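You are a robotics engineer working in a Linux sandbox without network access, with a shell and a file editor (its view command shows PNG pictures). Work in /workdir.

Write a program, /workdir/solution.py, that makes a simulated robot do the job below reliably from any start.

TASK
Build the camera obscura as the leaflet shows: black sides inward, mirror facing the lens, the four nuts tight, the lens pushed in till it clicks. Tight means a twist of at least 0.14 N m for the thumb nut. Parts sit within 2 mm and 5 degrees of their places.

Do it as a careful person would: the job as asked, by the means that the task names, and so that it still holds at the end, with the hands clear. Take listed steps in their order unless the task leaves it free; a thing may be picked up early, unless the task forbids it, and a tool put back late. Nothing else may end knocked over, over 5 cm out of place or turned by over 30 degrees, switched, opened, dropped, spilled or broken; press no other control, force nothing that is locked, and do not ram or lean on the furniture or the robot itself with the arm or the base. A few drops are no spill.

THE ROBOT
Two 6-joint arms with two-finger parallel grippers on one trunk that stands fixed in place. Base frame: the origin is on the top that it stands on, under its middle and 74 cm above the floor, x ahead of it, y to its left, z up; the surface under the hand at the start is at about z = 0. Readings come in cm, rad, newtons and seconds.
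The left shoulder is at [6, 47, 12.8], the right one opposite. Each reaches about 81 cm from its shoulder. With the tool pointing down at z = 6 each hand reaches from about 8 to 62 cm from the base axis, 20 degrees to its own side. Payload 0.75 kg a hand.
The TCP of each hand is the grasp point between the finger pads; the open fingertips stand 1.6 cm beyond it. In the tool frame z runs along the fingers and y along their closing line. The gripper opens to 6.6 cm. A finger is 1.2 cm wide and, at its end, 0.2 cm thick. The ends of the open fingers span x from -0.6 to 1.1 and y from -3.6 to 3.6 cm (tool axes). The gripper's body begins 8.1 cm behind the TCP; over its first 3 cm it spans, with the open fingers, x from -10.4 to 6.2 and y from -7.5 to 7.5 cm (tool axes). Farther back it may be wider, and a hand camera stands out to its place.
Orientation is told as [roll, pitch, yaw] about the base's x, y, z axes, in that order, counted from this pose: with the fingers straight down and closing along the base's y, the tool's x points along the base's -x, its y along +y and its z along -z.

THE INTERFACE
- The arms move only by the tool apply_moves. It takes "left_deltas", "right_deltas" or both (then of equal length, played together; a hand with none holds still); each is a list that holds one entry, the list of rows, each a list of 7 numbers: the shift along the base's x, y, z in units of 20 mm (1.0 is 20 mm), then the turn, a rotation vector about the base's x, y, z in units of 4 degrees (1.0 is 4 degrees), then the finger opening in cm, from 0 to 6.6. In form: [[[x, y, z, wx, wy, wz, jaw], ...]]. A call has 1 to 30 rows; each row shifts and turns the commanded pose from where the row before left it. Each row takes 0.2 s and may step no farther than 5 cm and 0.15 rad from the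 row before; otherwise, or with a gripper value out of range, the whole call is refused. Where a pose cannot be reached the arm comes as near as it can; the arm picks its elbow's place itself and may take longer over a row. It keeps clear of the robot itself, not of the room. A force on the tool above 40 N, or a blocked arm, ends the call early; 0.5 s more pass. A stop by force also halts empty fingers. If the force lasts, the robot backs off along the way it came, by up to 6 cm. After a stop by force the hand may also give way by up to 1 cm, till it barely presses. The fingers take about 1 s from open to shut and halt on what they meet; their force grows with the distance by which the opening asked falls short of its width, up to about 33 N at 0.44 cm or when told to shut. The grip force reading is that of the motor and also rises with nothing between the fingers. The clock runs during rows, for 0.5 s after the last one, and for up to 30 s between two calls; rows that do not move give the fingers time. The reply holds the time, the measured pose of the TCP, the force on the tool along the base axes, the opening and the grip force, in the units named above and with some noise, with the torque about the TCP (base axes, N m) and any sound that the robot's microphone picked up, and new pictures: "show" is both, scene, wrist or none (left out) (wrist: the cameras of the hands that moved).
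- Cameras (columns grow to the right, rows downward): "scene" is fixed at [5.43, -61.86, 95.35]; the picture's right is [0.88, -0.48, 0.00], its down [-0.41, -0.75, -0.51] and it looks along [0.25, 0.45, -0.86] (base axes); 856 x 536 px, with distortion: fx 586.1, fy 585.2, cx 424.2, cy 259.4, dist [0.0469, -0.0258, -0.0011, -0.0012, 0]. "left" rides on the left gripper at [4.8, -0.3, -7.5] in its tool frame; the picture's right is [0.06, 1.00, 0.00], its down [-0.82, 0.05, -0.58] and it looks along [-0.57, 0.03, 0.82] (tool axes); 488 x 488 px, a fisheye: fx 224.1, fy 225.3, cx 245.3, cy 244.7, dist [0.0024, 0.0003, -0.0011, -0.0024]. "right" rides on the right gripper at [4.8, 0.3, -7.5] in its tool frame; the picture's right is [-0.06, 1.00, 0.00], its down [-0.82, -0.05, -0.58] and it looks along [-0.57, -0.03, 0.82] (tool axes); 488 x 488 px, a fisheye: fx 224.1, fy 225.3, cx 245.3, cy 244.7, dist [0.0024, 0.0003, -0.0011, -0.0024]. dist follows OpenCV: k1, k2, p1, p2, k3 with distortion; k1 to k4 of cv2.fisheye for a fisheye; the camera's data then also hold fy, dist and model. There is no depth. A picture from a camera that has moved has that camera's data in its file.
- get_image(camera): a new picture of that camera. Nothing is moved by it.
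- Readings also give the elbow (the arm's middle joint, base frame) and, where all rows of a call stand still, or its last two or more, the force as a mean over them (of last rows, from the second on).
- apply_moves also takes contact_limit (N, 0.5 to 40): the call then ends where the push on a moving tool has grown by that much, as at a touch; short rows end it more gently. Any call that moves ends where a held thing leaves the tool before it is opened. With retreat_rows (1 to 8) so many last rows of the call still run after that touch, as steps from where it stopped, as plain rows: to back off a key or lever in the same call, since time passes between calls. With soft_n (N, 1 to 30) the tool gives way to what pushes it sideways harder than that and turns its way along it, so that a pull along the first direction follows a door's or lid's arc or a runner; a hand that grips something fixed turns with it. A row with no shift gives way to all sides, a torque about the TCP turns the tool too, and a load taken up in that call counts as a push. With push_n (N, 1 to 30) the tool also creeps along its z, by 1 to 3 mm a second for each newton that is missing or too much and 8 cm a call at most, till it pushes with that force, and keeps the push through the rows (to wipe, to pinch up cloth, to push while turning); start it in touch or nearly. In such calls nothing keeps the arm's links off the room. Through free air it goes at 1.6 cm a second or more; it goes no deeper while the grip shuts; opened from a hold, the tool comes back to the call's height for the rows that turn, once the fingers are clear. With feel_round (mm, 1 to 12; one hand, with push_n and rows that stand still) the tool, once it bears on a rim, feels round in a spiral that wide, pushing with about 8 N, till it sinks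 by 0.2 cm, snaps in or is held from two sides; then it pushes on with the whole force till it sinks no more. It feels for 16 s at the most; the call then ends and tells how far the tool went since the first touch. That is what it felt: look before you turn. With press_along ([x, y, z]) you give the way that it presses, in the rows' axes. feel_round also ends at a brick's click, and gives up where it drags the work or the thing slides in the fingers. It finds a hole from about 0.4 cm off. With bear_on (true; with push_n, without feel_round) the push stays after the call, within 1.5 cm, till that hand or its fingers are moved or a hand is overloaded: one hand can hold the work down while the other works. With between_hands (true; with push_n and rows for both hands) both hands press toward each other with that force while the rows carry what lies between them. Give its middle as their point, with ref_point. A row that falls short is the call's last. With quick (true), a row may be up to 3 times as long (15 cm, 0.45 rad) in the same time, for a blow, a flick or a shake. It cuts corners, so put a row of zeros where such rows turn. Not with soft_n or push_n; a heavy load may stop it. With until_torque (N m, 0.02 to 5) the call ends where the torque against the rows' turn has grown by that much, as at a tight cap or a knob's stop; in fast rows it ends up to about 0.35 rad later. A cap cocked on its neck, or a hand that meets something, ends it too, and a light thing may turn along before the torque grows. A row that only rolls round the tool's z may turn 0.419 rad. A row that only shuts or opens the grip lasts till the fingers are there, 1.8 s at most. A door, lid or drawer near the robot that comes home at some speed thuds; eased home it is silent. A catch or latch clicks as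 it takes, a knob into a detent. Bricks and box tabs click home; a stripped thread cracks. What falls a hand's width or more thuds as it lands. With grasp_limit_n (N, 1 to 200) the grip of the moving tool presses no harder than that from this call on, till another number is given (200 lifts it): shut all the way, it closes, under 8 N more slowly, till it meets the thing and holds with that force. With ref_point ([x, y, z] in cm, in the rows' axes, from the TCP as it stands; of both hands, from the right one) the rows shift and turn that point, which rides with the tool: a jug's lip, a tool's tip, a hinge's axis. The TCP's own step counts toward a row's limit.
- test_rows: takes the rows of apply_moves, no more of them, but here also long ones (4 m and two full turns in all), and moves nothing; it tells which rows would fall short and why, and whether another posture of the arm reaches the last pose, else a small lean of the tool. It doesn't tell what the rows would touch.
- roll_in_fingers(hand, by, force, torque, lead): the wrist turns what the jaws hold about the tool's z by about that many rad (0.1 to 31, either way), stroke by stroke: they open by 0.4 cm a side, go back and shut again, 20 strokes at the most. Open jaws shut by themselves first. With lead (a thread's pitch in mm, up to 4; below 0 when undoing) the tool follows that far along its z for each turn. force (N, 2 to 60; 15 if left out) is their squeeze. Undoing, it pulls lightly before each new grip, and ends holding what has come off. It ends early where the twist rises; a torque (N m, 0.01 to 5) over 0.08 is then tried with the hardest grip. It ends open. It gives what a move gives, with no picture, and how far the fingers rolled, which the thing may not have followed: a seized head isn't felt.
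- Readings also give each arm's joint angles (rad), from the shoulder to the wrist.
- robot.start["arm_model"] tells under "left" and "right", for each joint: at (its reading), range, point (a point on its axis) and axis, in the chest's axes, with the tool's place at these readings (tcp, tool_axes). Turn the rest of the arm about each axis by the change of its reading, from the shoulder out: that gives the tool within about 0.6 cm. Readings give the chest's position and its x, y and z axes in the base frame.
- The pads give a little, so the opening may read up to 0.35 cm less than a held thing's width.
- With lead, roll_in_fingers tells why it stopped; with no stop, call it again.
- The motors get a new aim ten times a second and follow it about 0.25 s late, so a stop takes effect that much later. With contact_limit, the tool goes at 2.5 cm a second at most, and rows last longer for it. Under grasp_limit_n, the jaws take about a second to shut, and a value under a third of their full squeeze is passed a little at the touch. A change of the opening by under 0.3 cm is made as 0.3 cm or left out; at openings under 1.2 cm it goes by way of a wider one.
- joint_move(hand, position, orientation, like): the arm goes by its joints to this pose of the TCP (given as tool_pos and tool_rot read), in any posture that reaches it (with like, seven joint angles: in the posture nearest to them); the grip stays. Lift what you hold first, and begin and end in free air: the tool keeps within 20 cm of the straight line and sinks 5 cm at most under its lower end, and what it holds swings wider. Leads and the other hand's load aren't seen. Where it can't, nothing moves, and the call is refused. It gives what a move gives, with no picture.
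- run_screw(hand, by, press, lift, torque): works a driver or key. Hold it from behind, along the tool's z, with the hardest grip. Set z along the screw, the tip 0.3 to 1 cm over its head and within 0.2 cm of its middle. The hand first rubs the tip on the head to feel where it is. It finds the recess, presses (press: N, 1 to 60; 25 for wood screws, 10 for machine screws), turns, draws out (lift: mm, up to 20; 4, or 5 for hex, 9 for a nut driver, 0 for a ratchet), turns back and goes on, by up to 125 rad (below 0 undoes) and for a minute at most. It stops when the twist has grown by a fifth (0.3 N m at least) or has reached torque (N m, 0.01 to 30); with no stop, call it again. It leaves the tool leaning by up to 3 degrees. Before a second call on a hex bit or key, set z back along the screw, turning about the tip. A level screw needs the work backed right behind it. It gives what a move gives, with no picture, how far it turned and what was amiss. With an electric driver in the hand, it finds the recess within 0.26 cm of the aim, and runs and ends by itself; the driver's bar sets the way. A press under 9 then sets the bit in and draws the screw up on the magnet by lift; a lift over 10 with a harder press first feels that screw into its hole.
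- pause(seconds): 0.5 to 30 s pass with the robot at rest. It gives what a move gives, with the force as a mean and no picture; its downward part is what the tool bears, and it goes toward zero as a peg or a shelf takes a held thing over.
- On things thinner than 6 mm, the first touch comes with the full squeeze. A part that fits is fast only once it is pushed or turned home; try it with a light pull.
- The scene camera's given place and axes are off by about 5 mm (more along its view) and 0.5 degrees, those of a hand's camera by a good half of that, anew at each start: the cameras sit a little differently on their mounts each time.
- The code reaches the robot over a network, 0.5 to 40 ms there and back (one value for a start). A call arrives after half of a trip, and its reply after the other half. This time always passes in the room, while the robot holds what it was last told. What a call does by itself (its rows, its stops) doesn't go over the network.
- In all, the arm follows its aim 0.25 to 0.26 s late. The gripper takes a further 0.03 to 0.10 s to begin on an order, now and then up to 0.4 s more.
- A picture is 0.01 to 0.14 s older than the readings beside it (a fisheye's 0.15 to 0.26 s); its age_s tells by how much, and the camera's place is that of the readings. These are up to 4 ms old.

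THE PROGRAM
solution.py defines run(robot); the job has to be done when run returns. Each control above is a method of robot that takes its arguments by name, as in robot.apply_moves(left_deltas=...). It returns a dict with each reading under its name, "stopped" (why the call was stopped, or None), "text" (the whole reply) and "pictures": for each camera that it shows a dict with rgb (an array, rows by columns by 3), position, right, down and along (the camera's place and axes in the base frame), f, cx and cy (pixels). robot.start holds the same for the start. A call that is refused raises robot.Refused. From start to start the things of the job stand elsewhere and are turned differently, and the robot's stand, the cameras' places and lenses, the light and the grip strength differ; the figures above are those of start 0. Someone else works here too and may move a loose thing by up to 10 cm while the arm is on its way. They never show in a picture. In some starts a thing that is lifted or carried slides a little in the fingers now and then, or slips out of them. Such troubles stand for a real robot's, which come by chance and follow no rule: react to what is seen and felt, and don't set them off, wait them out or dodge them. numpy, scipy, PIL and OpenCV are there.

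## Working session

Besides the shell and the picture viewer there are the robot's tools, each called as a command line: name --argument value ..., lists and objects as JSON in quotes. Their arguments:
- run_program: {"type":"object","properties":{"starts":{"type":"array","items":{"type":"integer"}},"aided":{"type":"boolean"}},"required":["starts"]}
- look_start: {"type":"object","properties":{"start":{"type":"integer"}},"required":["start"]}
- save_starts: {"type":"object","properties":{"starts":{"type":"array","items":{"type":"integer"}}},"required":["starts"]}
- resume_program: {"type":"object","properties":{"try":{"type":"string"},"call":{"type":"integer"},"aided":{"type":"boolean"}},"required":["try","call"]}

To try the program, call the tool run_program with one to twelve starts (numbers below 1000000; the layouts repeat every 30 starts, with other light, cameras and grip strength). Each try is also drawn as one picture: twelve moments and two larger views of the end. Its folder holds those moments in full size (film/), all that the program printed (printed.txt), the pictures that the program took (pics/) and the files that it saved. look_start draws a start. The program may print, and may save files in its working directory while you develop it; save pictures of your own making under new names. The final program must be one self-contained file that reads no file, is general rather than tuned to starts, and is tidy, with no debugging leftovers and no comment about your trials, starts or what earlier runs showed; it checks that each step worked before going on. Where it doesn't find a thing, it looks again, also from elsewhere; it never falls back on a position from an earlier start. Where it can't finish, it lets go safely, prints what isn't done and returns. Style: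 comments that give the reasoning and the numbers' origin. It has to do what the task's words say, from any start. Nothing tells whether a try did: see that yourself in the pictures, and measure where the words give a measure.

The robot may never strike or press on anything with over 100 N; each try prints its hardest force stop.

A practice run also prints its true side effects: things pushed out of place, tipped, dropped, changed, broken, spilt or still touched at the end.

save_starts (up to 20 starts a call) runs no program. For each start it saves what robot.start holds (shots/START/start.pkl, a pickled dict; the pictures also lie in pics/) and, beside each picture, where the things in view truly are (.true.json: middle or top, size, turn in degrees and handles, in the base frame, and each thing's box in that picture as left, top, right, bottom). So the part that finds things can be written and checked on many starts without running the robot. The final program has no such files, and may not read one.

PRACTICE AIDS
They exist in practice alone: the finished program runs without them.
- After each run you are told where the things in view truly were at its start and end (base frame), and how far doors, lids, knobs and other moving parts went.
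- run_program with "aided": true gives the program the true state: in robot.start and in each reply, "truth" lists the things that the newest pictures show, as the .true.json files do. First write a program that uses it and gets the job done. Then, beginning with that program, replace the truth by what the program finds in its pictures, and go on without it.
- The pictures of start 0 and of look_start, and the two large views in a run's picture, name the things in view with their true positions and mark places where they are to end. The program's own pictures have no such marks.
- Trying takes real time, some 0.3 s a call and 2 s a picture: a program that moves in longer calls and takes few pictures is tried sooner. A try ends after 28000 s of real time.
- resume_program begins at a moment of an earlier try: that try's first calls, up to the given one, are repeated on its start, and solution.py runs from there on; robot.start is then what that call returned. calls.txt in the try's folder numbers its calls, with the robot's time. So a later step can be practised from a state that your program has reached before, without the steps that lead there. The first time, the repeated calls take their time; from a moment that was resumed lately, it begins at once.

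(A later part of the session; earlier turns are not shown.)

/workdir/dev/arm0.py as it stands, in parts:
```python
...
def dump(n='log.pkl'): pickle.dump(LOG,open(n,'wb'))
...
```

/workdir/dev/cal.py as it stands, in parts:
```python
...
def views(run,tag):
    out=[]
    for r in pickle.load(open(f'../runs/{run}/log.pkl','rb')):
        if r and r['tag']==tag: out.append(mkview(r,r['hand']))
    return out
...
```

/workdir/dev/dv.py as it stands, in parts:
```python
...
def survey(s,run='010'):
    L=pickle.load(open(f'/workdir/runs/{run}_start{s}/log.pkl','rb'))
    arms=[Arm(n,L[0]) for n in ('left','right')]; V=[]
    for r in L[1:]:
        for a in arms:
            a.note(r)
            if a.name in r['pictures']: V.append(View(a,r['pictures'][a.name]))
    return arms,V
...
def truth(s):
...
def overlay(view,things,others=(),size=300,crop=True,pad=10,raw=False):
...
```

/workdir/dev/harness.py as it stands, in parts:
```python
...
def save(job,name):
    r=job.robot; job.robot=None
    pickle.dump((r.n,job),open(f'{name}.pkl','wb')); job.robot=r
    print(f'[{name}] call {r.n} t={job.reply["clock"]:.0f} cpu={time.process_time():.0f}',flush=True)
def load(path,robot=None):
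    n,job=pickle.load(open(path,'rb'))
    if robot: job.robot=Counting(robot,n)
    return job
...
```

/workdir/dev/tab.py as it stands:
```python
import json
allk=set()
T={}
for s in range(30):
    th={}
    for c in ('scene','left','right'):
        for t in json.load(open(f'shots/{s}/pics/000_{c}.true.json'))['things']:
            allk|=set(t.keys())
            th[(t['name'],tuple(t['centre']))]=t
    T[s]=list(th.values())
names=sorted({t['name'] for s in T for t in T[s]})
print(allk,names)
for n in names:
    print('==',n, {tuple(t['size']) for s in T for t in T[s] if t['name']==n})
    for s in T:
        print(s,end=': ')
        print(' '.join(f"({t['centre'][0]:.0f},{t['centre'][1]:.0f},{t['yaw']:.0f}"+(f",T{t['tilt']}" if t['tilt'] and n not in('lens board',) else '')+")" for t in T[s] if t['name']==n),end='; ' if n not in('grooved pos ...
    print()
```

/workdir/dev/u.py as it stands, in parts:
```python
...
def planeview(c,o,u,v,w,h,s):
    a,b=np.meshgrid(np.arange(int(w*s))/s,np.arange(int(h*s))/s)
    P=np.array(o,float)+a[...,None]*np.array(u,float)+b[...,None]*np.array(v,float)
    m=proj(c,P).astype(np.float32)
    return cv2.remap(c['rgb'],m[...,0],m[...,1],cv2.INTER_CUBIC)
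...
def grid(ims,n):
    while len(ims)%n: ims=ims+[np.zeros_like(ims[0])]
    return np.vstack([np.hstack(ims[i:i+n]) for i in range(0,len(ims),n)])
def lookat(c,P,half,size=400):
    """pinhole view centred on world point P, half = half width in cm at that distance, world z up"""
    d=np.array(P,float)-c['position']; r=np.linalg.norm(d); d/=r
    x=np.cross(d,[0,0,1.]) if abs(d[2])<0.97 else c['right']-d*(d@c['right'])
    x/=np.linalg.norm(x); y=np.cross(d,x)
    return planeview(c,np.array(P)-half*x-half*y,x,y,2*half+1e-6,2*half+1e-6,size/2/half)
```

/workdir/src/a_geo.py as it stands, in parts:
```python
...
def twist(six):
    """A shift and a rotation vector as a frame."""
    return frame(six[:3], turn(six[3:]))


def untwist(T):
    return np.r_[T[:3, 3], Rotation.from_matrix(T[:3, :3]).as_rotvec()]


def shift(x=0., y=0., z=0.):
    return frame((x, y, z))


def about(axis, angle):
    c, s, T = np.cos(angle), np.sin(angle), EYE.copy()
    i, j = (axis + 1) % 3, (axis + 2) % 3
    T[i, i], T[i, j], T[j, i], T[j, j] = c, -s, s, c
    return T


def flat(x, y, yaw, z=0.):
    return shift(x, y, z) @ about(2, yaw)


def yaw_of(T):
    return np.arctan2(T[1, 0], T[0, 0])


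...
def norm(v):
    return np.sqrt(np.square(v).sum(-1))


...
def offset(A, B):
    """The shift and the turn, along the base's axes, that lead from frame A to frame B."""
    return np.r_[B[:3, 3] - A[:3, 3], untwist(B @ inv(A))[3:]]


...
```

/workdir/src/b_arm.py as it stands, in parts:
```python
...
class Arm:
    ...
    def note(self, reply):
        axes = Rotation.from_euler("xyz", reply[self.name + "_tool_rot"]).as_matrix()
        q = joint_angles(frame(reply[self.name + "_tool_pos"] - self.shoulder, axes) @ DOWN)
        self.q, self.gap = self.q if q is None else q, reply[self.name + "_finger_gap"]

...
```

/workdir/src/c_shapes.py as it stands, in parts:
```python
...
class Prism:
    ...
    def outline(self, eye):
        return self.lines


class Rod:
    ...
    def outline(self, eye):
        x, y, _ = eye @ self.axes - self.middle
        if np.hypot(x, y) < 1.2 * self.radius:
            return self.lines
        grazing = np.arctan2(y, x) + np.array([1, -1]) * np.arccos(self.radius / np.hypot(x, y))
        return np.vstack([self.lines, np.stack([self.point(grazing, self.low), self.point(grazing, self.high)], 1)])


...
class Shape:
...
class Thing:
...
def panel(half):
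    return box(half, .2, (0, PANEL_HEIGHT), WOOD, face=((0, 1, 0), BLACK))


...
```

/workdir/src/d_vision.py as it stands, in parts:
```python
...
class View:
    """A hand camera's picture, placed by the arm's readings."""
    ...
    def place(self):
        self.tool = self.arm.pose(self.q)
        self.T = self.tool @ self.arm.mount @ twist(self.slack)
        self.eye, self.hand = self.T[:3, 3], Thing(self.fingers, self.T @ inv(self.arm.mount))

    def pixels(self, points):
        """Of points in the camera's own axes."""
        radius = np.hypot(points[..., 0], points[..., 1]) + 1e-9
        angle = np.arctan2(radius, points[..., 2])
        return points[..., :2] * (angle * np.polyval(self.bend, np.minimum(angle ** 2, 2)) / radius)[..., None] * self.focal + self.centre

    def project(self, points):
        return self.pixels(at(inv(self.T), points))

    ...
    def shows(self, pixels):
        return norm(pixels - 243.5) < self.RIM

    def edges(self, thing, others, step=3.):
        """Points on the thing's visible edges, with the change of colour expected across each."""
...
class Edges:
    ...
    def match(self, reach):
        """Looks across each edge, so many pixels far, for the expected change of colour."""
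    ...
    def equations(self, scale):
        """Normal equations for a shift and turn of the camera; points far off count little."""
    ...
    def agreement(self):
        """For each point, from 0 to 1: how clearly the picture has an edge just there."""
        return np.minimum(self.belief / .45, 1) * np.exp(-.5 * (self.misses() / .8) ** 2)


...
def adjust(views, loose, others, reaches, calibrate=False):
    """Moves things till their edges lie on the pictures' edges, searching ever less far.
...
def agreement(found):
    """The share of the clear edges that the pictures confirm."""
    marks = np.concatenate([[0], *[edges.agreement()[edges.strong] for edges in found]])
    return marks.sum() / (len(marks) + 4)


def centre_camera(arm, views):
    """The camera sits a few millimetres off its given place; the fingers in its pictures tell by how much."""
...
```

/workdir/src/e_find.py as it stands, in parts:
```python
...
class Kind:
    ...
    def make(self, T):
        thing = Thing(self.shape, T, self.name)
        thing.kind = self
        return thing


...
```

View /workdir/start0/pics/000_scene.png

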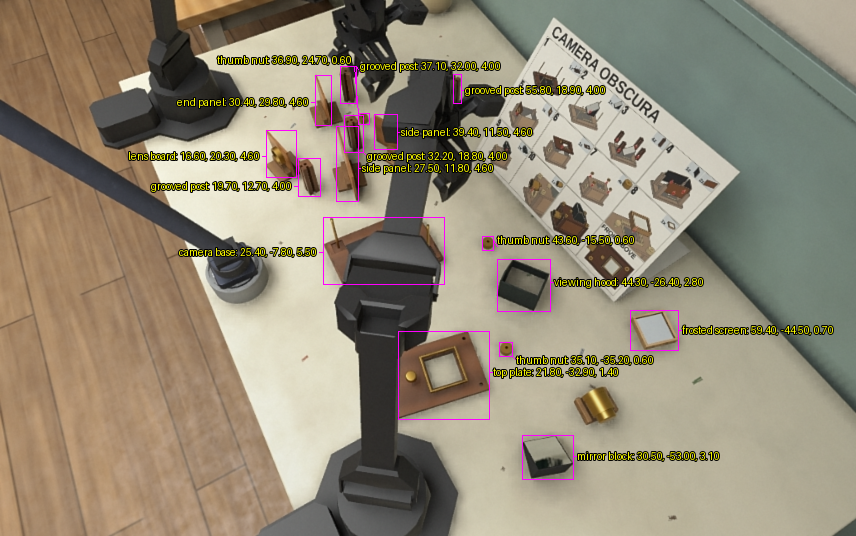

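```bash
cd /workdir; python dev/tab.py; cat dev/fake.py; cat dev/t6.py; ls runs pics | head -100
```

```text
{'box', 'foot_top_z', 'centre', 'tilt', 'yaw', 'name', 'size'} ['camera base', 'end panel', 'frosted screen', 'grooved post', 'lens board', 'mirror block', 'side panel', 'thumb nut', 'top plate', 'viewing hood']
== camera base {(19.0, 12.8, 11.0)}
0: (25,-8,-3); 1: (27,-12,-77); 2: (32,-1,-163); 3: (19,-2,-87); 4: (24,15,-135); 5: (30,14,-87); 6: (21,22,61); 7: (30,-14,-16); 8: (21,-7,-89); 9: (35,-13,-13); 10: (37,-1,-97); 11: (26,4,-9); 12: (25,-6,-78); 13: (16,-11,-6); 14: (34,10,-81); 15: (38,-11,-84); 16: (34,-3,-88); 17: (32,-9,-93); 18: (20,9,1); 19: (33,-1,-98); 20: (35,-8,-83); 21: (17,4,94); 22: (16,1,0); 23: (25,-13,-177); 24: (18,-9,-102); 25: (31,-0,-88); 26: (36,-4,-82); 27: (29,-8,-108); 28: (42,2,81); 29: (34,-10,-102); 
== end panel {(7.3, 0.4, 7.6)}
0: (30,30,-99); 1: (38,22,-112); 2: (34,30,-92); 3: (32,34,-93); 4: (44,44,-73); 5: (30,34,-109); 6: (41,52,-68); 7: (25,26,-88); 8: (29,32,-98); 9: (33,26,-111); 10: (40,40,-97); 11: (37,38,-81); 12: (25,35,-86); 13: (26,28,-93); 14: (36,49,-84); 15: (48,21,-76); 16: (39,35,-65); 17: (43,28,-77); 18: (28,40,-52); 19: (45,36,-91); 20: (36,28,-66); 21: (36,40,-110); 22: (29,42,-100); 23: (30,26,-97); 24: (27,18,-88); 25: (31,36,-62); 26: (32,31,-87); 27: (46,30,-97); 28: (38,45,-59); 29: (49,29,-93); 
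== frosted screen {(5.8, 5.8, 1.4)}
0: (59,-44,-105); 1: (36,-50,105); 2: (33,-44,-59); 3: (30,-50,-44); 4: (18,-22,91); 5: (42,-24,179); 6: (41,-25,-27); 7: (56,-43,-101); 8: (1,-24,11); 9: (68,-45,36); 10: (17,-35,51); 11: (45,-40,22); 12: (-2,-33,177); 13: (39,-58,-40); 14: (13,2,96); 15: (8,-23,-96); 16: (37,-51,-93); 17: (39,-61,-100); 18: (60,-32,-169); 19: (29,-42,65); 20: (54,-40,-4); 21: (53,-42,100); 22: (26,-14,113); 23: (4,-29,-172); 24: (-4,-29,-68); 25: (45,-26,76); 26: (56,-36,88); 27: (58,-50,83); 28: (36,-45,-78); 29: (38,-50,-91); 
== grooved post {(2.2, 2.2, 8.0)}
0: (56,19,-66) (20,13,-174) (37,32,-128) (32,19,-178)
1: (39,-6,-65) (36,14,-83) (27,25,148) (46,29,-137)
2: (53,26,-163) (44,36,27) (14,21,140) (22,37,-49)
3: (35,26,-70) (15,28,111) (40,22,61) (8,29,-19)
4: (47,10,57) (51,60,129) (44,51,-33) (43,24,71)
5: (17,11,-107) (52,34,150) (22,52,-136) (7,30,-148,T90)
6: (38,28,-172) (43,64,-109) (40,22,-142) (31,46,35)
7: (46,2,130) (34,1,165) (47,38,45) (48,22,-39)
8: (38,-25,147) (26,39,88) (35,23,-157) (26,13,-96)
9: (42,7,-28) (38,38,64) (43,28,82) (40,-1,19)
10: (50,-4,65) (32,13,168) (32,30,172) (45,12,28)
11: (47,6,-33) (47,31,-141) (8,10,28) (11,27,-64)
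12: (37,1,-100) (45,23,-30) (22,42,-7) (39,29,87)
13: (36,-4,-18) (26,21,-115) (18,26,-41) (44,16,-134)
14: (14,18,-81) (47,50,121) (43,26,102) (39,56,-96)
15: (47,6,-177) (52,28,12) (25,-9,27) (37,39,125)
16: (23,19,-136) (41,19,-9) (48,44,-122) (38,24,132)
17: (57,26,114) (46,-7,127) (32,24,22) (26,31,27)
18: (41,27,87) (46,30,-71) (46,44,-107) (33,31,92)
19: (45,-8,-7) (31,14,180) (38,37,-118) (32,45,-59)
20: (49,-20,35) (42,36,-145) (34,8,116) (14,31,82)
21: (43,18,17) (48,31,152) (55,26,124) (36,15,41)
22: (46,40,173) (30,17,37) (26,19,-46) (34,12,-161)
23: (58,24,-153) (41,-11,-116) (50,9,146) (66,19,-84)
24: (27,5,148) (36,-16,80) (14,19,-11) (36,10,-45)
25: (53,30,5) (41,47,90) (42,21,86) (45,28,121)
26: (25,6,167) (37,43,-145) (9,34,135) (23,14,3)
27: (52,8,154) (56,14,-74) (9,19,-176) (34,8,-176)
28: (22,6,-113) (37,20,27) (63,22,112) (50,48,94)
29: (48,14,71) (32,27,-115) (25,32,-36) (40,33,37)

== lens board {(7.3, 7.6, 1.4)}
0: (17,20,-80); 1: (11,26,-59); 2: (12,29,-78); 3: (21,36,-104); 4: (20,55,-109); 5: (25,44,-99); 6: (28,54,-82); 7: (12,21,-90); 8: (14,26,-56); 9: (11,28,-78); 10: (19,38,-74); 11: (20,38,-102); 12: (9,20,-108); 13: (11,25,-94); 14: (20,44,-109); 15: (15,26,-94); 16: (26,40,-69); 17: (12,28,-105); 18: (10,32,-120); 19: (18,34,-87); 20: (25,26,-92); 21: (24,38,-123); 22: (-1,31,-108); 23: (13,23,-59); 24: (7,30,-56); 25: (12,32,-116); 26: (21,37,-71); 27: (21,26,-71); 28: (16,34,-114); 29: (17,29,-96); 
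== mirror block {(5.4, 5.4, 6.2)}
0: (30,-53,-109); 1: (25,-52,-62); 2: (21,-40,-53); 3: (20,-34,-83); 4: (29,-23,-76); 5: (15,-26,-61); 6: (25,-23,-98); 7: (21,-50,-101); 8: (24,-50,-44); 9: (25,-53,-67); 10: (28,-42,-82); 11: (18,-29,-91); 12: (28,-48,-73); 13: (24,-50,-64); 14: (18,-28,-42); 15: (22,-42,-111); 16: (20,-39,-83); 17: (31,-51,-111); 18: (19,-31,-88); 19: (15,-30,-75); 20: (32,-54,-43); 21: (26,-43,-45); 22: (14,-32,-84); 23: (25,-50,-82); 24: (28,-45,-94); 25: (22,-37,-44); 26: (8,-30,-109); 27: (31,-49,-62); 28: (21,-34,-97); 29: (23,-48,-80); 
== side panel {(13.1, 0.4, 7.6)}
0: (28,12,-102) (39,12,-65); 1: (23,9,-114) (33,8,-89); 2: (23,26,-114) (41,21,-84); 3: (15,16,-57) (25,19,-59); 4: (26,35,-88) (35,40,-80); 5: (15,27,-108) (39,32,-78); 6: (24,42,-98) (36,38,-88); 7: (16,8,-70) (33,13,-111); 8: (18,11,-83) (33,1,-76); 9: (15,3,-83) (29,9,-67); 10: (22,25,-85) (39,22,-64); 11: (26,25,-97) (35,22,-82); 12: (20,13,-120) (34,16,-90); 13: (20,7,-104) (30,6,-64); 14: (18,30,-65) (31,35,-114); 15: (25,15,-114) (36,15,-110); 16: (12,19,-78) (31,20,-73); 17: (26,17,-74) (37,12,-78); 18: (22,28,-94) (33,20,-88); 19: (26,22,-89) (38,18,-105); 20: (25,14,-84) (42,14,-62); 21: (23,23,-103) (34,25,-84); 22: (13,26,-92) (27,30,-86); 23: (26,13,-56) (42,11,-69); 24: (8,10,-60) (18,13,-90); 25: (13,13,-67) (23,26,-78); 26: (12,17,-77) (29,16,-87); 27: (25,12,-90) (38,14,-96); 28: (11,15,-74) (29,29,-58); 29: (24,13,-103) (40,14,-57); 
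== thumb nut {(2.0, 2.1, 1.2)}
0: (37,25,29) (35,-35,101) (44,-16,-164)
1: (50,-21,124) (49,-4,-63) (47,-26,109)
2: (49,19,-149) (51,8,-35) (33,15,29)
3: (36,8,74) (48,-18,-162) (40,-36,31)
4: (40,11,86) (52,17,109) (45,-0,142)
5: (47,22,15) (50,-4,56) (61,39,-28)
6: (50,37,34) (42,12,-132) (50,20,33)
7: (11,-7,87) (39,4,-91) (41,15,-145)
8: (32,-12,-135) (31,-19,125) (8,-14,-79)
9: (44,13,2) (12,-7,-3) (50,-21,-157)
10: (37,33,95) (21,-6,170) (12,-3,169)
11: (45,-17,-105) (13,-16,-120) (24,-13,-24)
12: (28,20,-120) (48,-35,-128) (8,-10,155)
13: (42,-18,-87) (32,-25,13) (42,-4,-127)
14: (30,25,-178) (45,17,38) (47,-2,-156)
15: (19,-3,-63) (59,-34,106) (49,-10,34)
16: (25,13,117) (16,0,-120) (45,-10,-137)
17: (24,6,-135) (36,-29,-47) (17,-10,157)
18: (33,51,65) (39,2,-131) (37,11,77)
19: (52,5,145) (47,-17,-37) (19,0,95)
20: (47,29,-53) (14,-14,-105) (22,2,85)
21: (60,30,123) (30,-3,1) (39,-8,-122)
22: (-5,10,40) (20,15,-112) (-2,-10,83)
23: (43,26,131) (40,-16,96) (43,-3,30)
24: (37,-23,71) (-2,-22,85) (31,-20,-100)
25: (48,0,68) (29,16,28) (14,4,26)
26: (38,14,40) (6,-5,110) (7,-10,-55)
27: (41,-18,-22) (60,7,65) (12,-0,81)
28: (17,5,11) (43,16,-148) (26,-4,-79)
29: (52,-1,59) (46,-1,-64) (47,-25,48)

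== top plate {(16.6, 10.8, 2.8)}
0: (22,-33,-11); 1: (28,-34,20); 2: (28,-23,15); 3: (2,-16,-72); 4: (17,-7,-7); 5: (26,-13,-11); 6: (24,-5,91); 7: (22,-33,179); 8: (22,-32,-94); 9: (23,-34,45); 10: (11,-18,1); 11: (33,-26,-177); 12: (23,-28,95); 13: (24,-38,9); 14: (38,-14,-85); 15: (39,-34,56); 16: (36,-24,-96); 17: (18,-31,61); 18: (26,-11,12); 19: (30,-26,8); 20: (21,-32,-108); 21: (16,-20,-160); 22: (13,-17,-86); 23: (35,-33,42); 24: (22,-32,-165); 25: (15,-22,4); 26: (22,-26,-87); 27: (14,-30,147); 28: (22,-18,-130); 29: (31,-31,99); 
== viewing hood {(7.2, 7.2, 5.5)}
0: (44,-26,35); 1: (67,-46,-74); 2: (48,-27,-11); 3: (41,0,3); 4: (43,-12,77); 5: (68,-25,-65); 6: (51,-12,92); 7: (40,-36,116); 8: (41,-34,-68); 9: (44,-39,49); 10: (48,-28,-49); 11: (48,-8,-98); 12: (42,-21,55); 13: (45,-37,-40); 14: (53,-17,-14); 15: (22,-20,-31); 16: (60,-36,-56); 17: (45,-26,-141); 18: (44,-20,72); 19: (48,-26,93); 20: (42,-28,-96); 21: (38,5,78); 22: (43,-29,121); 23: (54,-47,-152); 24: (23,-60,-81); 25: (36,-22,176); 26: (39,-27,-116); 27: (38,-30,-86); 28: (38,-25,-1); 29: (12,-10,168); 
"""A kinematic stand-in for the robot, to catch plain bugs before a real try."""
from dv import *
class Fake:
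    Refused=RuntimeError
    def __init__(s,n):
        s.L=pickle.load(open(f'/workdir/runs/010_start{n}/log.pkl','rb')); s.start=s.L[0]; s.r=dict(s.start); s.i=0
    def apply_moves(s,show='none',**k):
        s.r=dict(s.r,stopped=None,text='')
        for h in ('left','right'):
            T=frame(s.r[h+'_tool_pos'],Rotation.from_euler('xyz',s.r[h+'_tool_rot']).as_matrix())
            for row in k.get(h+'_deltas',[[]])[0]:
                assert norm(np.array(row[:3]))*2<5 and norm(np.array(row[3:6]))*4*DEG<.15,row
                T=moved(T,np.array(row[:6])*np.repeat([2,4*DEG],3)); s.r['clock']+=.2
            s.r[h+'_tool_pos']=list(T[:3,3]); s.r[h+'_tool_rot']=list(Rotation.from_matrix(T[:3,:3]).as_euler('xyz'))
        if show!='none': s.i=min(s.i+1,10); s.r['pictures']=s.L[s.i]['pictures']
        return s.r
if __name__=='__main__':
    from g_job import *
    from harness import *
    print(links(HOME)[2])
    j=Job(Counting(Fake(6))); j.survey(); print(len(j.views),j.reply['clock'],time.process_time())
from cal import *
import sys
D=np.radians
def post(p,v=None):
    g,d,a=p['g'],p['d'],p['a']
    return [box((-a,d),(-a,d),(0,8),WOOD),box((d,a),(-a,-g),(0,8),WOOD),box((-a,-g),(d,a),(0,8),WOOD),box((d,a),(g,a),(0,8),WOOD),box((g,d),(d,a),(0,8),WOOD),Cyl((0,0),p['r'],7.9,8.005,HOLE)]
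def top(p,v=None):
    t,c,w=p['t'],p['cx'],p['w']
    return [box((-8.3,c-w),5.4,(0,t),WOOD),box((c+w,8.3),5.4,(0,t),WOOD),box((c-w,c+w),(w,5.4),(0,t),WOOD),box((c-w,c+w),(-5.4,-w),(0,t),WOOD),
      *rim(c,p['i'],p['o'],(t,t+p['rh']),BRASS),Cyl((p['kx'],0),p['kr'],p['k0'],p['k1'],BRASS),
      *[Cyl((a*p['rx'],b*p['ry']),p['r'],t-.05,t+.005,HOLE) for a in (1,-1) for b in (1,-1)]]
def hood(p,v=None):
    a,i,lo,k=3.6,p['i'],p['lo'],p['k']
    return [box((-a,-i),a,(0,5.5),BLACK),box((i,a),i,(0,p['lo2']),BLACK),*[Prism([(0,-i),(0,a),(lo,a),(5.5,k),(5.5,-i)],*y,BLACK,axis='y') for y in ((-a,-i),(i,a))]]
def mirror(p,v=None):
    return [Prism([(0,-2.7),(0,2.7),(p['hi'],2.7),(p['hi'],p['k']),(p['lo'],-2.7)],-2.7,2.7,BLACK,axis='y',faces=[((-1,0,1),ANY)])]
def screen(p,v=None):
    return [*rim(0,p['i'],2.9,(0,1.4),WOOD),box(p['i'],p['i'],(0,p['z']),PANE)]
def nut(p,v=None): return [Cyl((0,0),p['R'],0,1.2,BRASS),Cyl((0,0),p['r'],1.1,1.205,HOLE)]
def board(p,v=None):
    return [box(3.65,.2,(0,7.6),WOOD,faces=[((0,1,0),BLACK)]),Cyl((p['z'],0),p['R'],-.2-p['l'],-.2,BRASS,axis='y'),Cyl((p['z'],0),p['r'],-.205-p['l'],.205,ANY,axis='y')]
def stand(p,v=None):
    return [box(p['a'],p['b'],(0,p['h']),WOOD),*[box(p['a'],y,(p['h'],p['h2']),WOOD) for y in ((p['g'],p['o']),(-p['o'],-p['g']))]]
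def lens(p,v=None):
    z=p['z']; return [Cyl((0,z),p['R'],p['x0'],p['x1'],BRASS,axis='x'),Cyl((0,z),p['r'],p['x1'],p['x2'],BRASS,axis='x'),Cyl((0,z),p['g'],p['x0']-.005,p['x0']+.1,BLACK,axis='x'),
       box((p['c0'],p['c1']),p['cb'],(0,p['ch']),WOOD),*[box((p['c0'],p['c1']),y,(p['ch'],p['cw']),WOOD) for y in ((p['ci'],p['cb']),(-p['cb'],-p['ci']))]]
J={'post':(post,dict(g=.25,d=.6,a=1.1,r=.3),['g','d','r'],'005_start0',flat(32.2,18.8,D(-178))),
 'top':(top,dict(t=.6,cx=2,w=2.5,i=3,o=3.3,rh=.4,kx=-3.6,kr=.85,k0=1.8,k1=2.8,rx=7.2,ry=4.3,r=.35),None,'005_start0',flat(21.8,-32.9,D(-11))),
 'hood':(hood,dict(i=3.35,lo=2.5,lo2=2.5,k=-1.2),None,'005_start0',flat(44.3,-26.4,D(35))),
 'mirror':(mirror,dict(hi=6.2,k=2.6,lo=.8),None,'008_start3',flat(19.6,-34.3,D(-83))),
 'screen':(screen,dict(i=2.55,z=.5),None,'005_start0',flat(59.4,-44.5,D(-105))),
 'nut':(nut,dict(R=1.,r=.22),['R','r'],'005_start0',flat(35.1,-35.2,0)),
 'board':(board,dict(z=3.8,R=1.9,l=1.,r=1.5),None,'005_start0',flat(16.6,20.3,D(-80),.8)),
 'end':(lambda p,v=None:stand(p)+[box(3.65,(p['y']-.2,p['y']+.2),(.8,8.4),WOOD,faces=[((0,1,0),BLACK)])],dict(a=2.7,b=2.6,h=.6,h2=1.9,g=.3,o=.9,y=0.),None,'005_start0',flat(30.4,29.8,D(-99))),
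 'lens':(lens,dict(z=2.5,R=1.9,r=1.5,x0=-2,x1=2,x2=3.3,g=1.55,c0=-2,c1=1.8,cb=2.7,ci=1.9,ch=.6,cw=1.6),None,'005_start0',flat(44.0,-49.3,D(-14)))}
if __name__=='__main__':
  ims=[]
  for k in sys.argv[1:]:
    b,p,free,run,T=J[k]; Vs=fix_mount(views(run,k))
    if k=='screen': Vs=Vs[:2]
    for v in Vs:
        # slide the camera sideways to the best match
        best=None; T0=v.T.copy()
        for dx in (-1.2,0,1.2):
          for dy in (-1.2,0,1.2):
            v.T=frame((dx,dy,0))@T0; q=fit_view(v,[(b(p),T)],reaches=(14,10,6,4,2),sig=(.7,.7,.7,.04,.04,.04))
            if best is None or q[0]>best[0]: best=(q[0],v.T.copy())
        v.T=best[1]
    print(k); p=calibrate(b,p,free or list(p),Vs,[T]*len(Vs),reaches=(5,4,3,3,2,2,1.5,1.5),sig=(1,1,1,.05,.05,.05))
    o=[overlay(v,[(b(p),T)],size=260) for v in Vs][:6]; ims+=o+[0*o[0]]*(6-len(o))
  u.save('a.png',u.grid(ims,6))
pics:

runs:
002_start1
004_start0
005_start0
006_start0
007_start3
008_start3
009_start11
009_start3
010_start0
010_start1
010_start10
010_start15
010_start22
010_start23
010_start28
010_start5
010_start6
010_start9
011_start13
011_start22
011_start24
011_start28
011_start3
011_start5
011_start6
011_start8
```

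```bash
cd /workdir; cat > dev/t14.py <<'E'
from dv import *
L=pickle.load(open('/workdir/runs/005_start0/log.pkl','rb'))
print([(i,r.get('tag'),r.get('hand')) for i,r in enumerate(L)])
ims=[]
for r in L:
    if r.get('tag') in ('lens','board'):
        c=r['pictures'][r['hand']]; c={k:(np.array(v) if isinstance(v,list) else v) for k,v in c.items()}
        P=(44,-49.3,2) if r['tag']=='lens' else (16.6,20.3,4)
        ims.append(u.lookat(c,P,6,330))
u.save('/workdir/a.png',u.grid(ims,4))
E
cd dev; python t14.py
```

```text
[(0, '', 'left'), (1, '', 'right'), (2, '', 'right'), (3, 'base', 'right'), (4, 'base', 'right'), (5, 'base', 'right'), (6, 'base', 'right'), (7, 'base', 'right'), (8, 'base', 'right'), (9, '', 'right'), (10, '', 'right'), (11, '', 'right'), (12, 'top', 'right'), (13, 'top', 'right'), (14, 'top', 'right'), (15, 'top', 'right'), (16, 'top', 'right'), (17, 'top', 'right'), (18, '', 'right'), (19, '', 'right'), (20, '', 'right'), (21, 'nut', 'right'), (22, 'nut', 'right'), (23, '', 'right'), (24, '', 'right'), (25, 'hood', 'right'), (26, 'hood', 'right'), (27, 'hood', 'right'), (28, 'hood', 'right'), (29, 'hood', 'right'), (30, 'hood', 'right'), (31, '', 'right'), (32, '', 'right'), (33, '', 'right'), (34, 'lens', 'right'), (35, 'lens', 'right'), (36, 'lens', 'right'), (37, 'lens', 'right'), (38, 'lens', 'right'), (39, 'lens', 'right'), (40, '', 'right'), (41, '', 'right'), (42, '', 'right'), (43, 'mirror', 'right'), (44, 'mirror', 'right'), (45, 'mirror', 'right'), (46, 'mirror', 'right'), (47, 'mirror', 'right'), (48, 'mirror', 'right'), (49, '', 'right'), (50, '', 'right'), (51, '', 'right'), (52, 'screen', 'right'), (53, 'screen', 'right'), (54, 'screen', 'right'), (55, 'screen', 'right'), (56, '', 'right'), (57, '', 'left'), (58, '', 'left'), (59, 'post',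 'left'), (60, 'post', 'left'), (61, 'post', 'left'), (62, 'post', 'left'), (63, 'post', 'left'), (64, 'post', 'left'), (65, '', 'left'), (66, '', 'left'), (67, '', 'left'), (68, 'board', 'left'), (69, 'board', 'left'), (70, 'board', 'left'), (71, 'board', 'left'), (72, 'board', 'left'), (73, 'board', 'left'), (74, '', 'left'), (75, '', 'left'), (76, '', 'left'), (77, 'end', 'left'), (78, 'end', 'left'), (79, 'end', 'left'), (80, 'end', 'left'), (81, 'end', 'left'), (82, 'end', 'left'), (83, '', 'left'), (84, '', 'left'), (85, '', 'left'), (86, 'side', 'left'), (87, 'side', 'left'), (88, 'side', 'left'), (89, 'side', 'left'), (90, 'side', 'left'), (91, 'side', 'left')]
```

View /workdir/a.png

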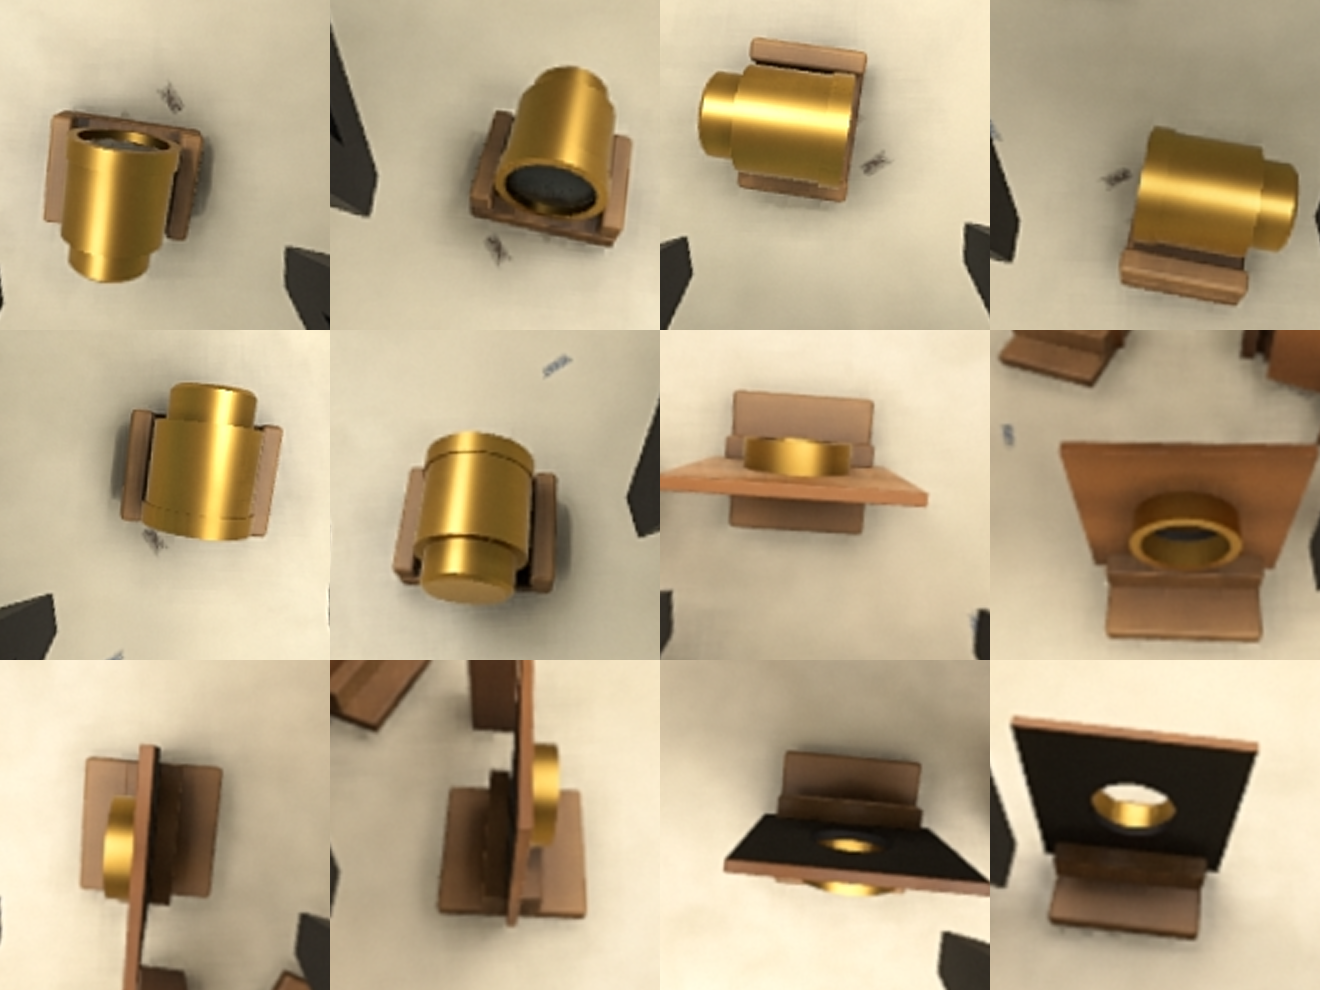

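```bash
cd /workdir; cat > dev/fitshape.py <<'E'
"""Fits a shape's parameters (and its pose, and each view's slack) to the edges in some views."""
from dv import *
def fit_shape(make,p,free,V,thing,others=(),pose=(1,1,.02,.002,.002,.1),slack=(.15,.005),reaches=(5,4,3,3,2,2,1.5,1.5),sig=.3):
    p=dict(p); n=len(free); p0=np.array([p[k] for k in free]); T0=thing.T; S0=[v.slack.copy() for v in V]
    sizes=np.r_[[sig]*n,pose,np.tile(np.repeat(slack,3),len(V))]; x=np.zeros(len(sizes))
    for reach in reaches:
        thing.shape=make(p); H=np.diag(1/sizes**2); g=-x/sizes**2; E=[]
        alt=[make({**p,k:p[k]+1e-3}) for k in free]
        for i,v in enumerate(V):
            e=v.edges(thing,list(others),2.)
            if not e: continue
            E.append(e); e.match(reach); eye=at(inv(thing.T),v.eye)
            L=np.vstack([s.outline(eye) for s in thing.shape.solids]); d=L[:,1]-L[:,0]
            f=np.clip(((e.points[:,None]-L[None,:,0])*d).sum(2)/((d*d).sum(1)+1e-12),0,1)
            j=norm(L[None,:,0]+f[...,None]*d-e.points[:,None]).argmin(1); f=f[np.arange(len(j)),j][:,None]
            C=inv(v.T)@thing.T; lev=lambda P:(v.pixels(P)*e.across).sum(1)
            P=at(C,e.points); l0=lev(P); J=np.zeros((len(P),len(x)))
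            for k,a in enumerate(alt):
                L1=np.vstack([s.outline(eye) for s in a.solids])
                if len(L1)==len(L): J[:,k]=(lev(at(C,L1[j,0]*(1-f)+L1[j,1]*f))-l0)/1e-3
            for k in range(6):
                t=twist(np.eye(6)[k]*1e-5)
                J[:,n+k]=(lev(at(C@t,e.points))-l0)/1e-5; J[:,n+6+6*i+k]=(lev(at(inv(t),P))-l0)/1e-5
            m=e.goal-l0; w=e.weight/(1+(m/max(.5,reach*.3))**2)
            H+=(J.T*w)@J; g+=(J.T*w)@m
        x=x+np.linalg.solve(H,g)
        for k,name in enumerate(free): p[name]=p0[k]+x[k]
        thing.T=T0@twist(x[n:n+6])
        for i,v in enumerate(V): v.slack=S0[i]+x[n+6+6*i:n+12+6*i]; v.place()
    sd=np.sqrt(np.diag(np.linalg.inv(H)))
    print({k:f"{p[k]:.3f}~{sd[i]:.3f}" for i,k in enumerate(free)},'agree %.2f'%agreement(E)); thing.shape=make(p)
    return p
E
cat > dev/t15.py <<'E'
from fitshape import *
L=pickle.load(open('/workdir/runs/005_start0/log.pkl','rb'))
st=pickle.load(open('/workdir/shots/0/start.pkl','rb'))
arms={n:Arm(n,st) for n in ('left','right')}; V={}
for r in L:
    if r.get('tag') and r['hand'] in r['pictures']:
        a=arms[r['hand']]; a.note(r); V.setdefault(r['tag'],[]).append(View(a,r['pictures'][a.name]))
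allv=sum(V.values(),[])
for a in arms.values(): centre_camera(a,[v for v in allv if v.arm is a][:12])
TR=truth(0); by=lambda n:[t for t in TR if t.name==n]
# rough: each view's camera against the true things
good=[]
for v in allv:
    near=sorted([t for t in TR if t.name!='stand'],key=lambda t:norm(t.middle-v.eye))[:5]
    best=(0,None)
    for dx,dy in itertools.product((-1.2,0,1.2),repeat=2):
        v.slack=np.r_[dx,dy,0,0,0,0.]; v.place()
        for reach in (14,10,6,4,2):
            E=[e for e in [v.edges(t,TR) for t in near] if e]
            if not E: break
            H=np.diag(1/np.repeat([.7,.04],3)**2); g=np.zeros(6)
            for e in E:
                e.match(reach); A,b=e.equations(max(.5,reach*.4)); H+=A; g+=b
            v.slack=untwist(twist(v.slack)@twist(np.linalg.solve(H,g))); v.place()
        if E and agreement(E)>best[0]: best=(agreement(E),v.slack.copy())
    if best[0]>.5: v.slack=best[1]; good.append(v)
    else: v.slack=np.zeros(6)
    v.place()
print(len(good),len(allv))
loose={t:np.array([.05,.05,.02,.002,.002,.01]) for t in TR if t.name not in('stand','lens board')}
E=adjust(good,loose,[t for t in TR if t not in loose],(4,3,2,1.5),calibrate=True); print(agreement(E))
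for v in allv: v.place()
pickle.dump((arms,V,TR,good),open('/workdir/dev/close.pkl','wb'))
print(np.std([v.slack for v in good],0))
E
cd dev; time python t15.py
```

```text
51 60
0.7986750192125952
[0.03 0.07 0.04 0.   0.   0.  ]
real	0m40.234s
user	0m39.848s
sys	0m0.520s
```

```bash
cd /workdir; cat > dev/t16.py <<'E'
from fitshape import *
arms,V,TR,good=pickle.load(open('/workdir/dev/close.pkl','rb'))
def lens(p):
    z=p['z']
    return Shape(Rod((0,z),p['R'],p['x0']+p['rl'],0,BRASS,'x'),Rod((0,z),p['Rr'],p['x0'],p['x0']+p['rl'],BRASS,'x'),Rod((0,z),p['r'],0,p['x2'],BRASS,'x'),Rod((0,z),p['g'],p['x0']-.005,p['x0']+.1,BLACK,'x'),
       box((p['c0'],p['c1']),p['cb'],(0,p['ch']),WOOD),*[box((p['c0'],p['c1']),y,(p['ch'],p['cw']),WOOD) for y in ((p['ci'],p['cb']),(-p['cb'],-p['ci']))])
p=dict(z=2.5,R=1.9,Rr=1.95,rl=.7,r=1.5,x0=-4,x2=1.3,g=1.55,c0=-4,c1=-.2,cb=2.7,ci=1.9,ch=.6,cw=1.6)
best=None
for yaw in (-97,-14,76,166,-104):
  for dx,dy in itertools.product((-1,0,1),repeat=2):
    t=Thing(lens(p),flat(44+dx,-49.3+dy,yaw*DEG)@shift(2)); a=agreement(adjust(V['lens'],{t:ON_TABLE},[],(12,8,5,3,2)))
    if best is None or a>best[0]: best=(a,t)
a,t=best; print(a,t.T[:3,3],yaw_of(t.T)/DEG)
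p=fit_shape(lens,p,list(p),V['lens'],t,slack=(.1,.003))
print(t.T[:3,3],yaw_of(t.T)/DEG)
ims=[overlay(v,[t],size=300) for v in V['lens']]
def board(p):
    return Shape(panel(3.65),Rod((p['z'],0),p['R'],-.2-p['l'],-.2,BRASS,'y'),Rod((p['z'],0),p['r'],-.205-p['l'],.205,ANY,'y'))
b=[x for x in TR if x.name=='lens board'][0]; others=[x for x in TR if x is not b]
for s in (0,-.5,-1):
    t2=Thing(BOARD,b.T@shift(y=s)); print(s,agreement(adjust(V['board'],{t2:IN_STAND},others,(8,5,3,2))),offset(b.T,t2.T))
p=fit_shape(board,dict(z=3.8,R=1.9,l=1.,r=1.5),['z','R','l','r'],V['board'],t2,[],pose=(1,1,.05,.03,.004,.1),slack=(.1,.003))
ims+=[overlay(v,[t2],size=300) for v in V['board']]
u.save('/workdir/a.png',u.grid(ims,4))
E
cd dev; time python t16.py
```

```text
0.2649740975605063 [ 42.13 -52.22  -0.01] -99.32008436167229
{'z': '2.505~0.048', 'R': '1.865~0.012', 'Rr': '1.934~0.021', 'rl': '0.546~0.036', 'r': '1.471~0.015', 'x0': '-4.117~0.024', 'x2': '1.165~0.017', 'g': '1.934~0.034', 'c0': '-3.845~0.026', 'c1': '-0.185~0.055', 'cb': '2.810~0.014', 'ci': '1.877~0.017', 'ch': '0.547~0.120', 'cw': '1.594~0.053'} agree 0.51
[ 42.14 -52.3   -0.01] -97.13235245150463
0 0.6707002859384598 [-0.01  0.08 -0.05  0.01 -0.03  0.01]
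-0.5 0.674474914437563 [-0.01  0.08 -0.05  0.01 -0.03  0.01]
-1 0.18279628149404334 [-0.84 -0.31 -0.06 -0.01  0.03  0.01]
{'z': '3.708~0.064', 'R': '2.055~0.039', 'l': '1.187~0.024', 'r': '1.346~0.049'} agree 0.23
real	0m5.988s
user	0m5.812s
sys	0m0.172s
```

View /workdir/a.png

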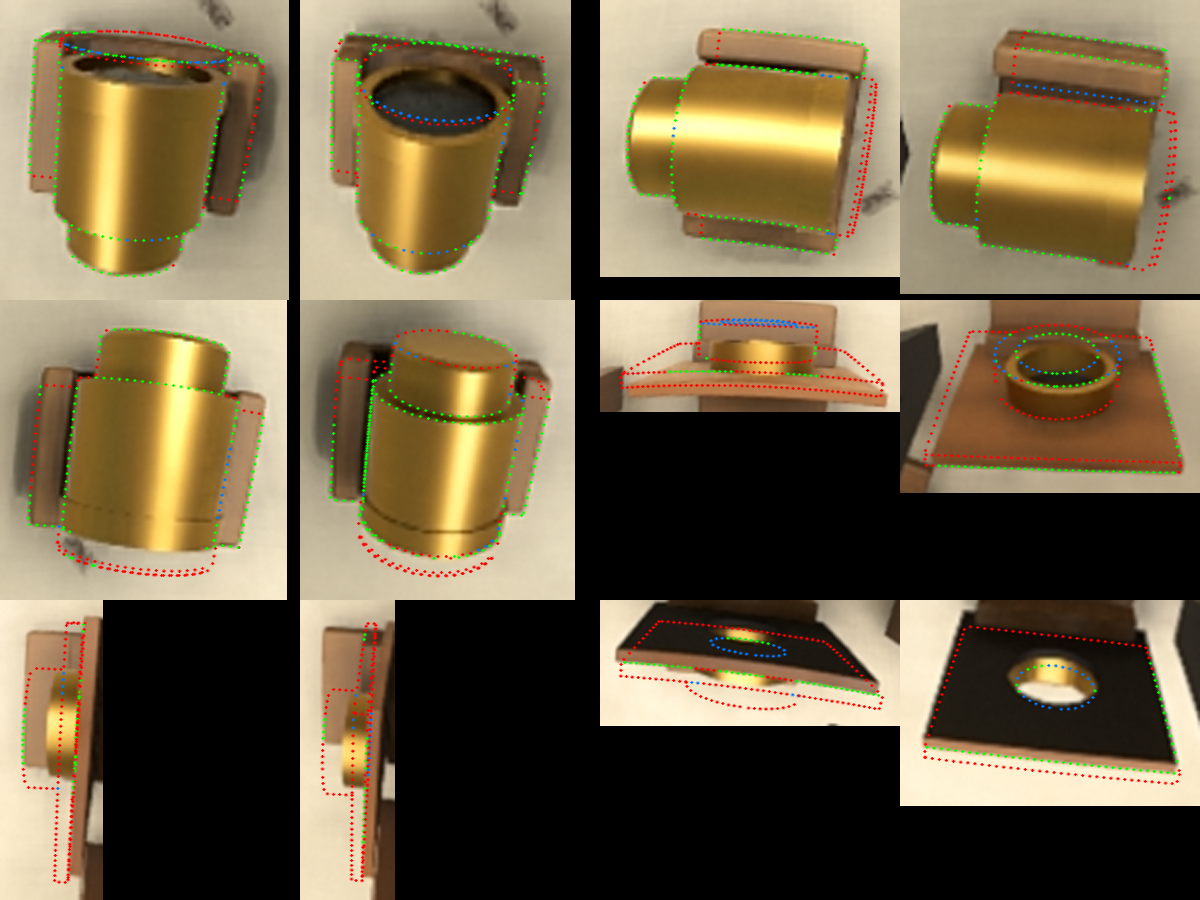

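```bash
cd /workdir/dev; sed -i "s/x0=-4,x2=1.3,g=1.55,c0=-4,c1=-.2,cb=2.7/x0=-3.5,x2=1.2,g=1.6,c0=-3.75,c1=.1,cb=2.8/; s/for s in (0,-.5,-1)/for s in (0,)/; s/\['z','R','l','r'\],V\['board'\],t2,\[\]/['z','R','l','r'],V['board'],t2,others/" t16.py; python t16.py
```

```text
0.6179996324748338 [ 42.15 -52.24   0.05] -96.92869366723846
{'z': '2.553~0.039', 'R': '1.845~0.011', 'Rr': '1.950~0.016', 'rl': '0.717~0.017', 'r': '1.458~0.014', 'x0': '-3.516~0.017', 'x2': '1.155~0.016', 'g': '1.587~0.018', 'c0': '-3.829~0.022', 'c1': '0.318~0.018', 'cb': '2.787~0.012', 'ci': '2.042~0.011', 'ch': '0.513~0.057', 'cw': '1.623~0.045'} agree 0.76
[ 42.13 -52.28   0.05] -97.09010162053478
0 0.6707002859384598 [-0.01  0.08 -0.05  0.01 -0.03  0.01]
{'z': '3.815~0.036', 'R': '1.796~0.025', 'l': '1.026~0.013', 'r': '1.559~0.030'} agree 0.70
```

View /workdir/a.png

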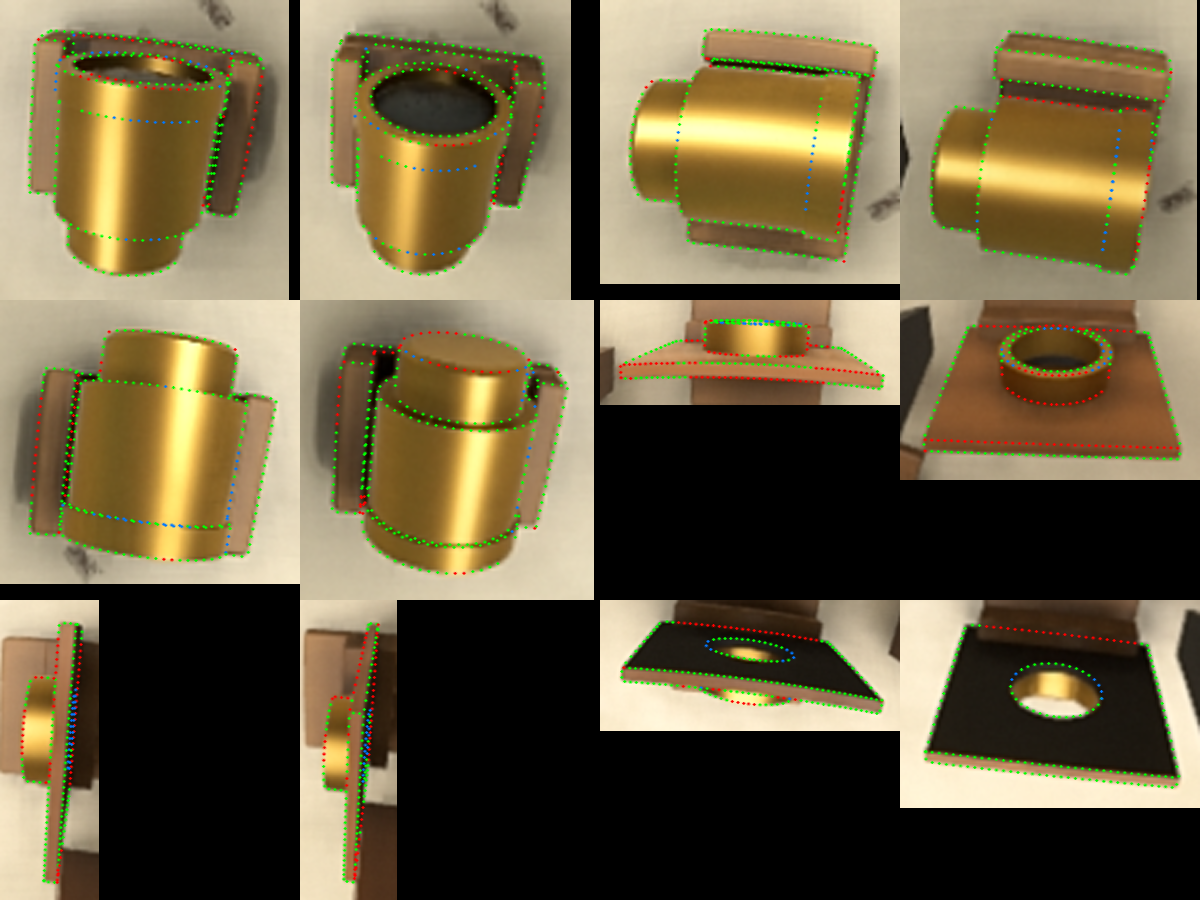

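```bash
cd /workdir/dev; cat > t17.py <<'E'
from dv import *
c=u.load('/workdir/shots/0/pics/000_scene.png')
T=flat(57.2,-15.5,5*DEG,13.4)@about(1,27.5*DEG)
o=at(T,(0,23,17)); im=u.planeview(c,o,-T[:3,1],-T[:3,2],46,34,15)
for k in range(0,46,2): cv2.putText(im,str(23-k),(k*15-4,10),0,.3,(255,0,0))
for k in range(0,34,2): cv2.putText(im,str(17-k),(0,k*15+3),0,.3,(255,0,0))
arms,V=survey(0)
def rect(v):
    a,b=np.meshgrid(np.arange(690)/15,np.arange(510)/15); P=o-a[...,None]*T[:3,1]-b[...,None]*T[:3,2]
    m=v.project(P).astype(np.float32); return cv2.remap(v.rgb,m[...,0],m[...,1],cv2.INTER_CUBIC)
V=sorted(V,key=lambda v:-v.shows(v.project(at(T,np.random.RandomState(0).uniform(-1,1,(200,3))*[0,21,15]))).mean())
u.save('/workdir/a.png',u.grid([im]+[rect(v) for v in V[:3]],2))
E
python t17.py
```

```text
(no output)
```

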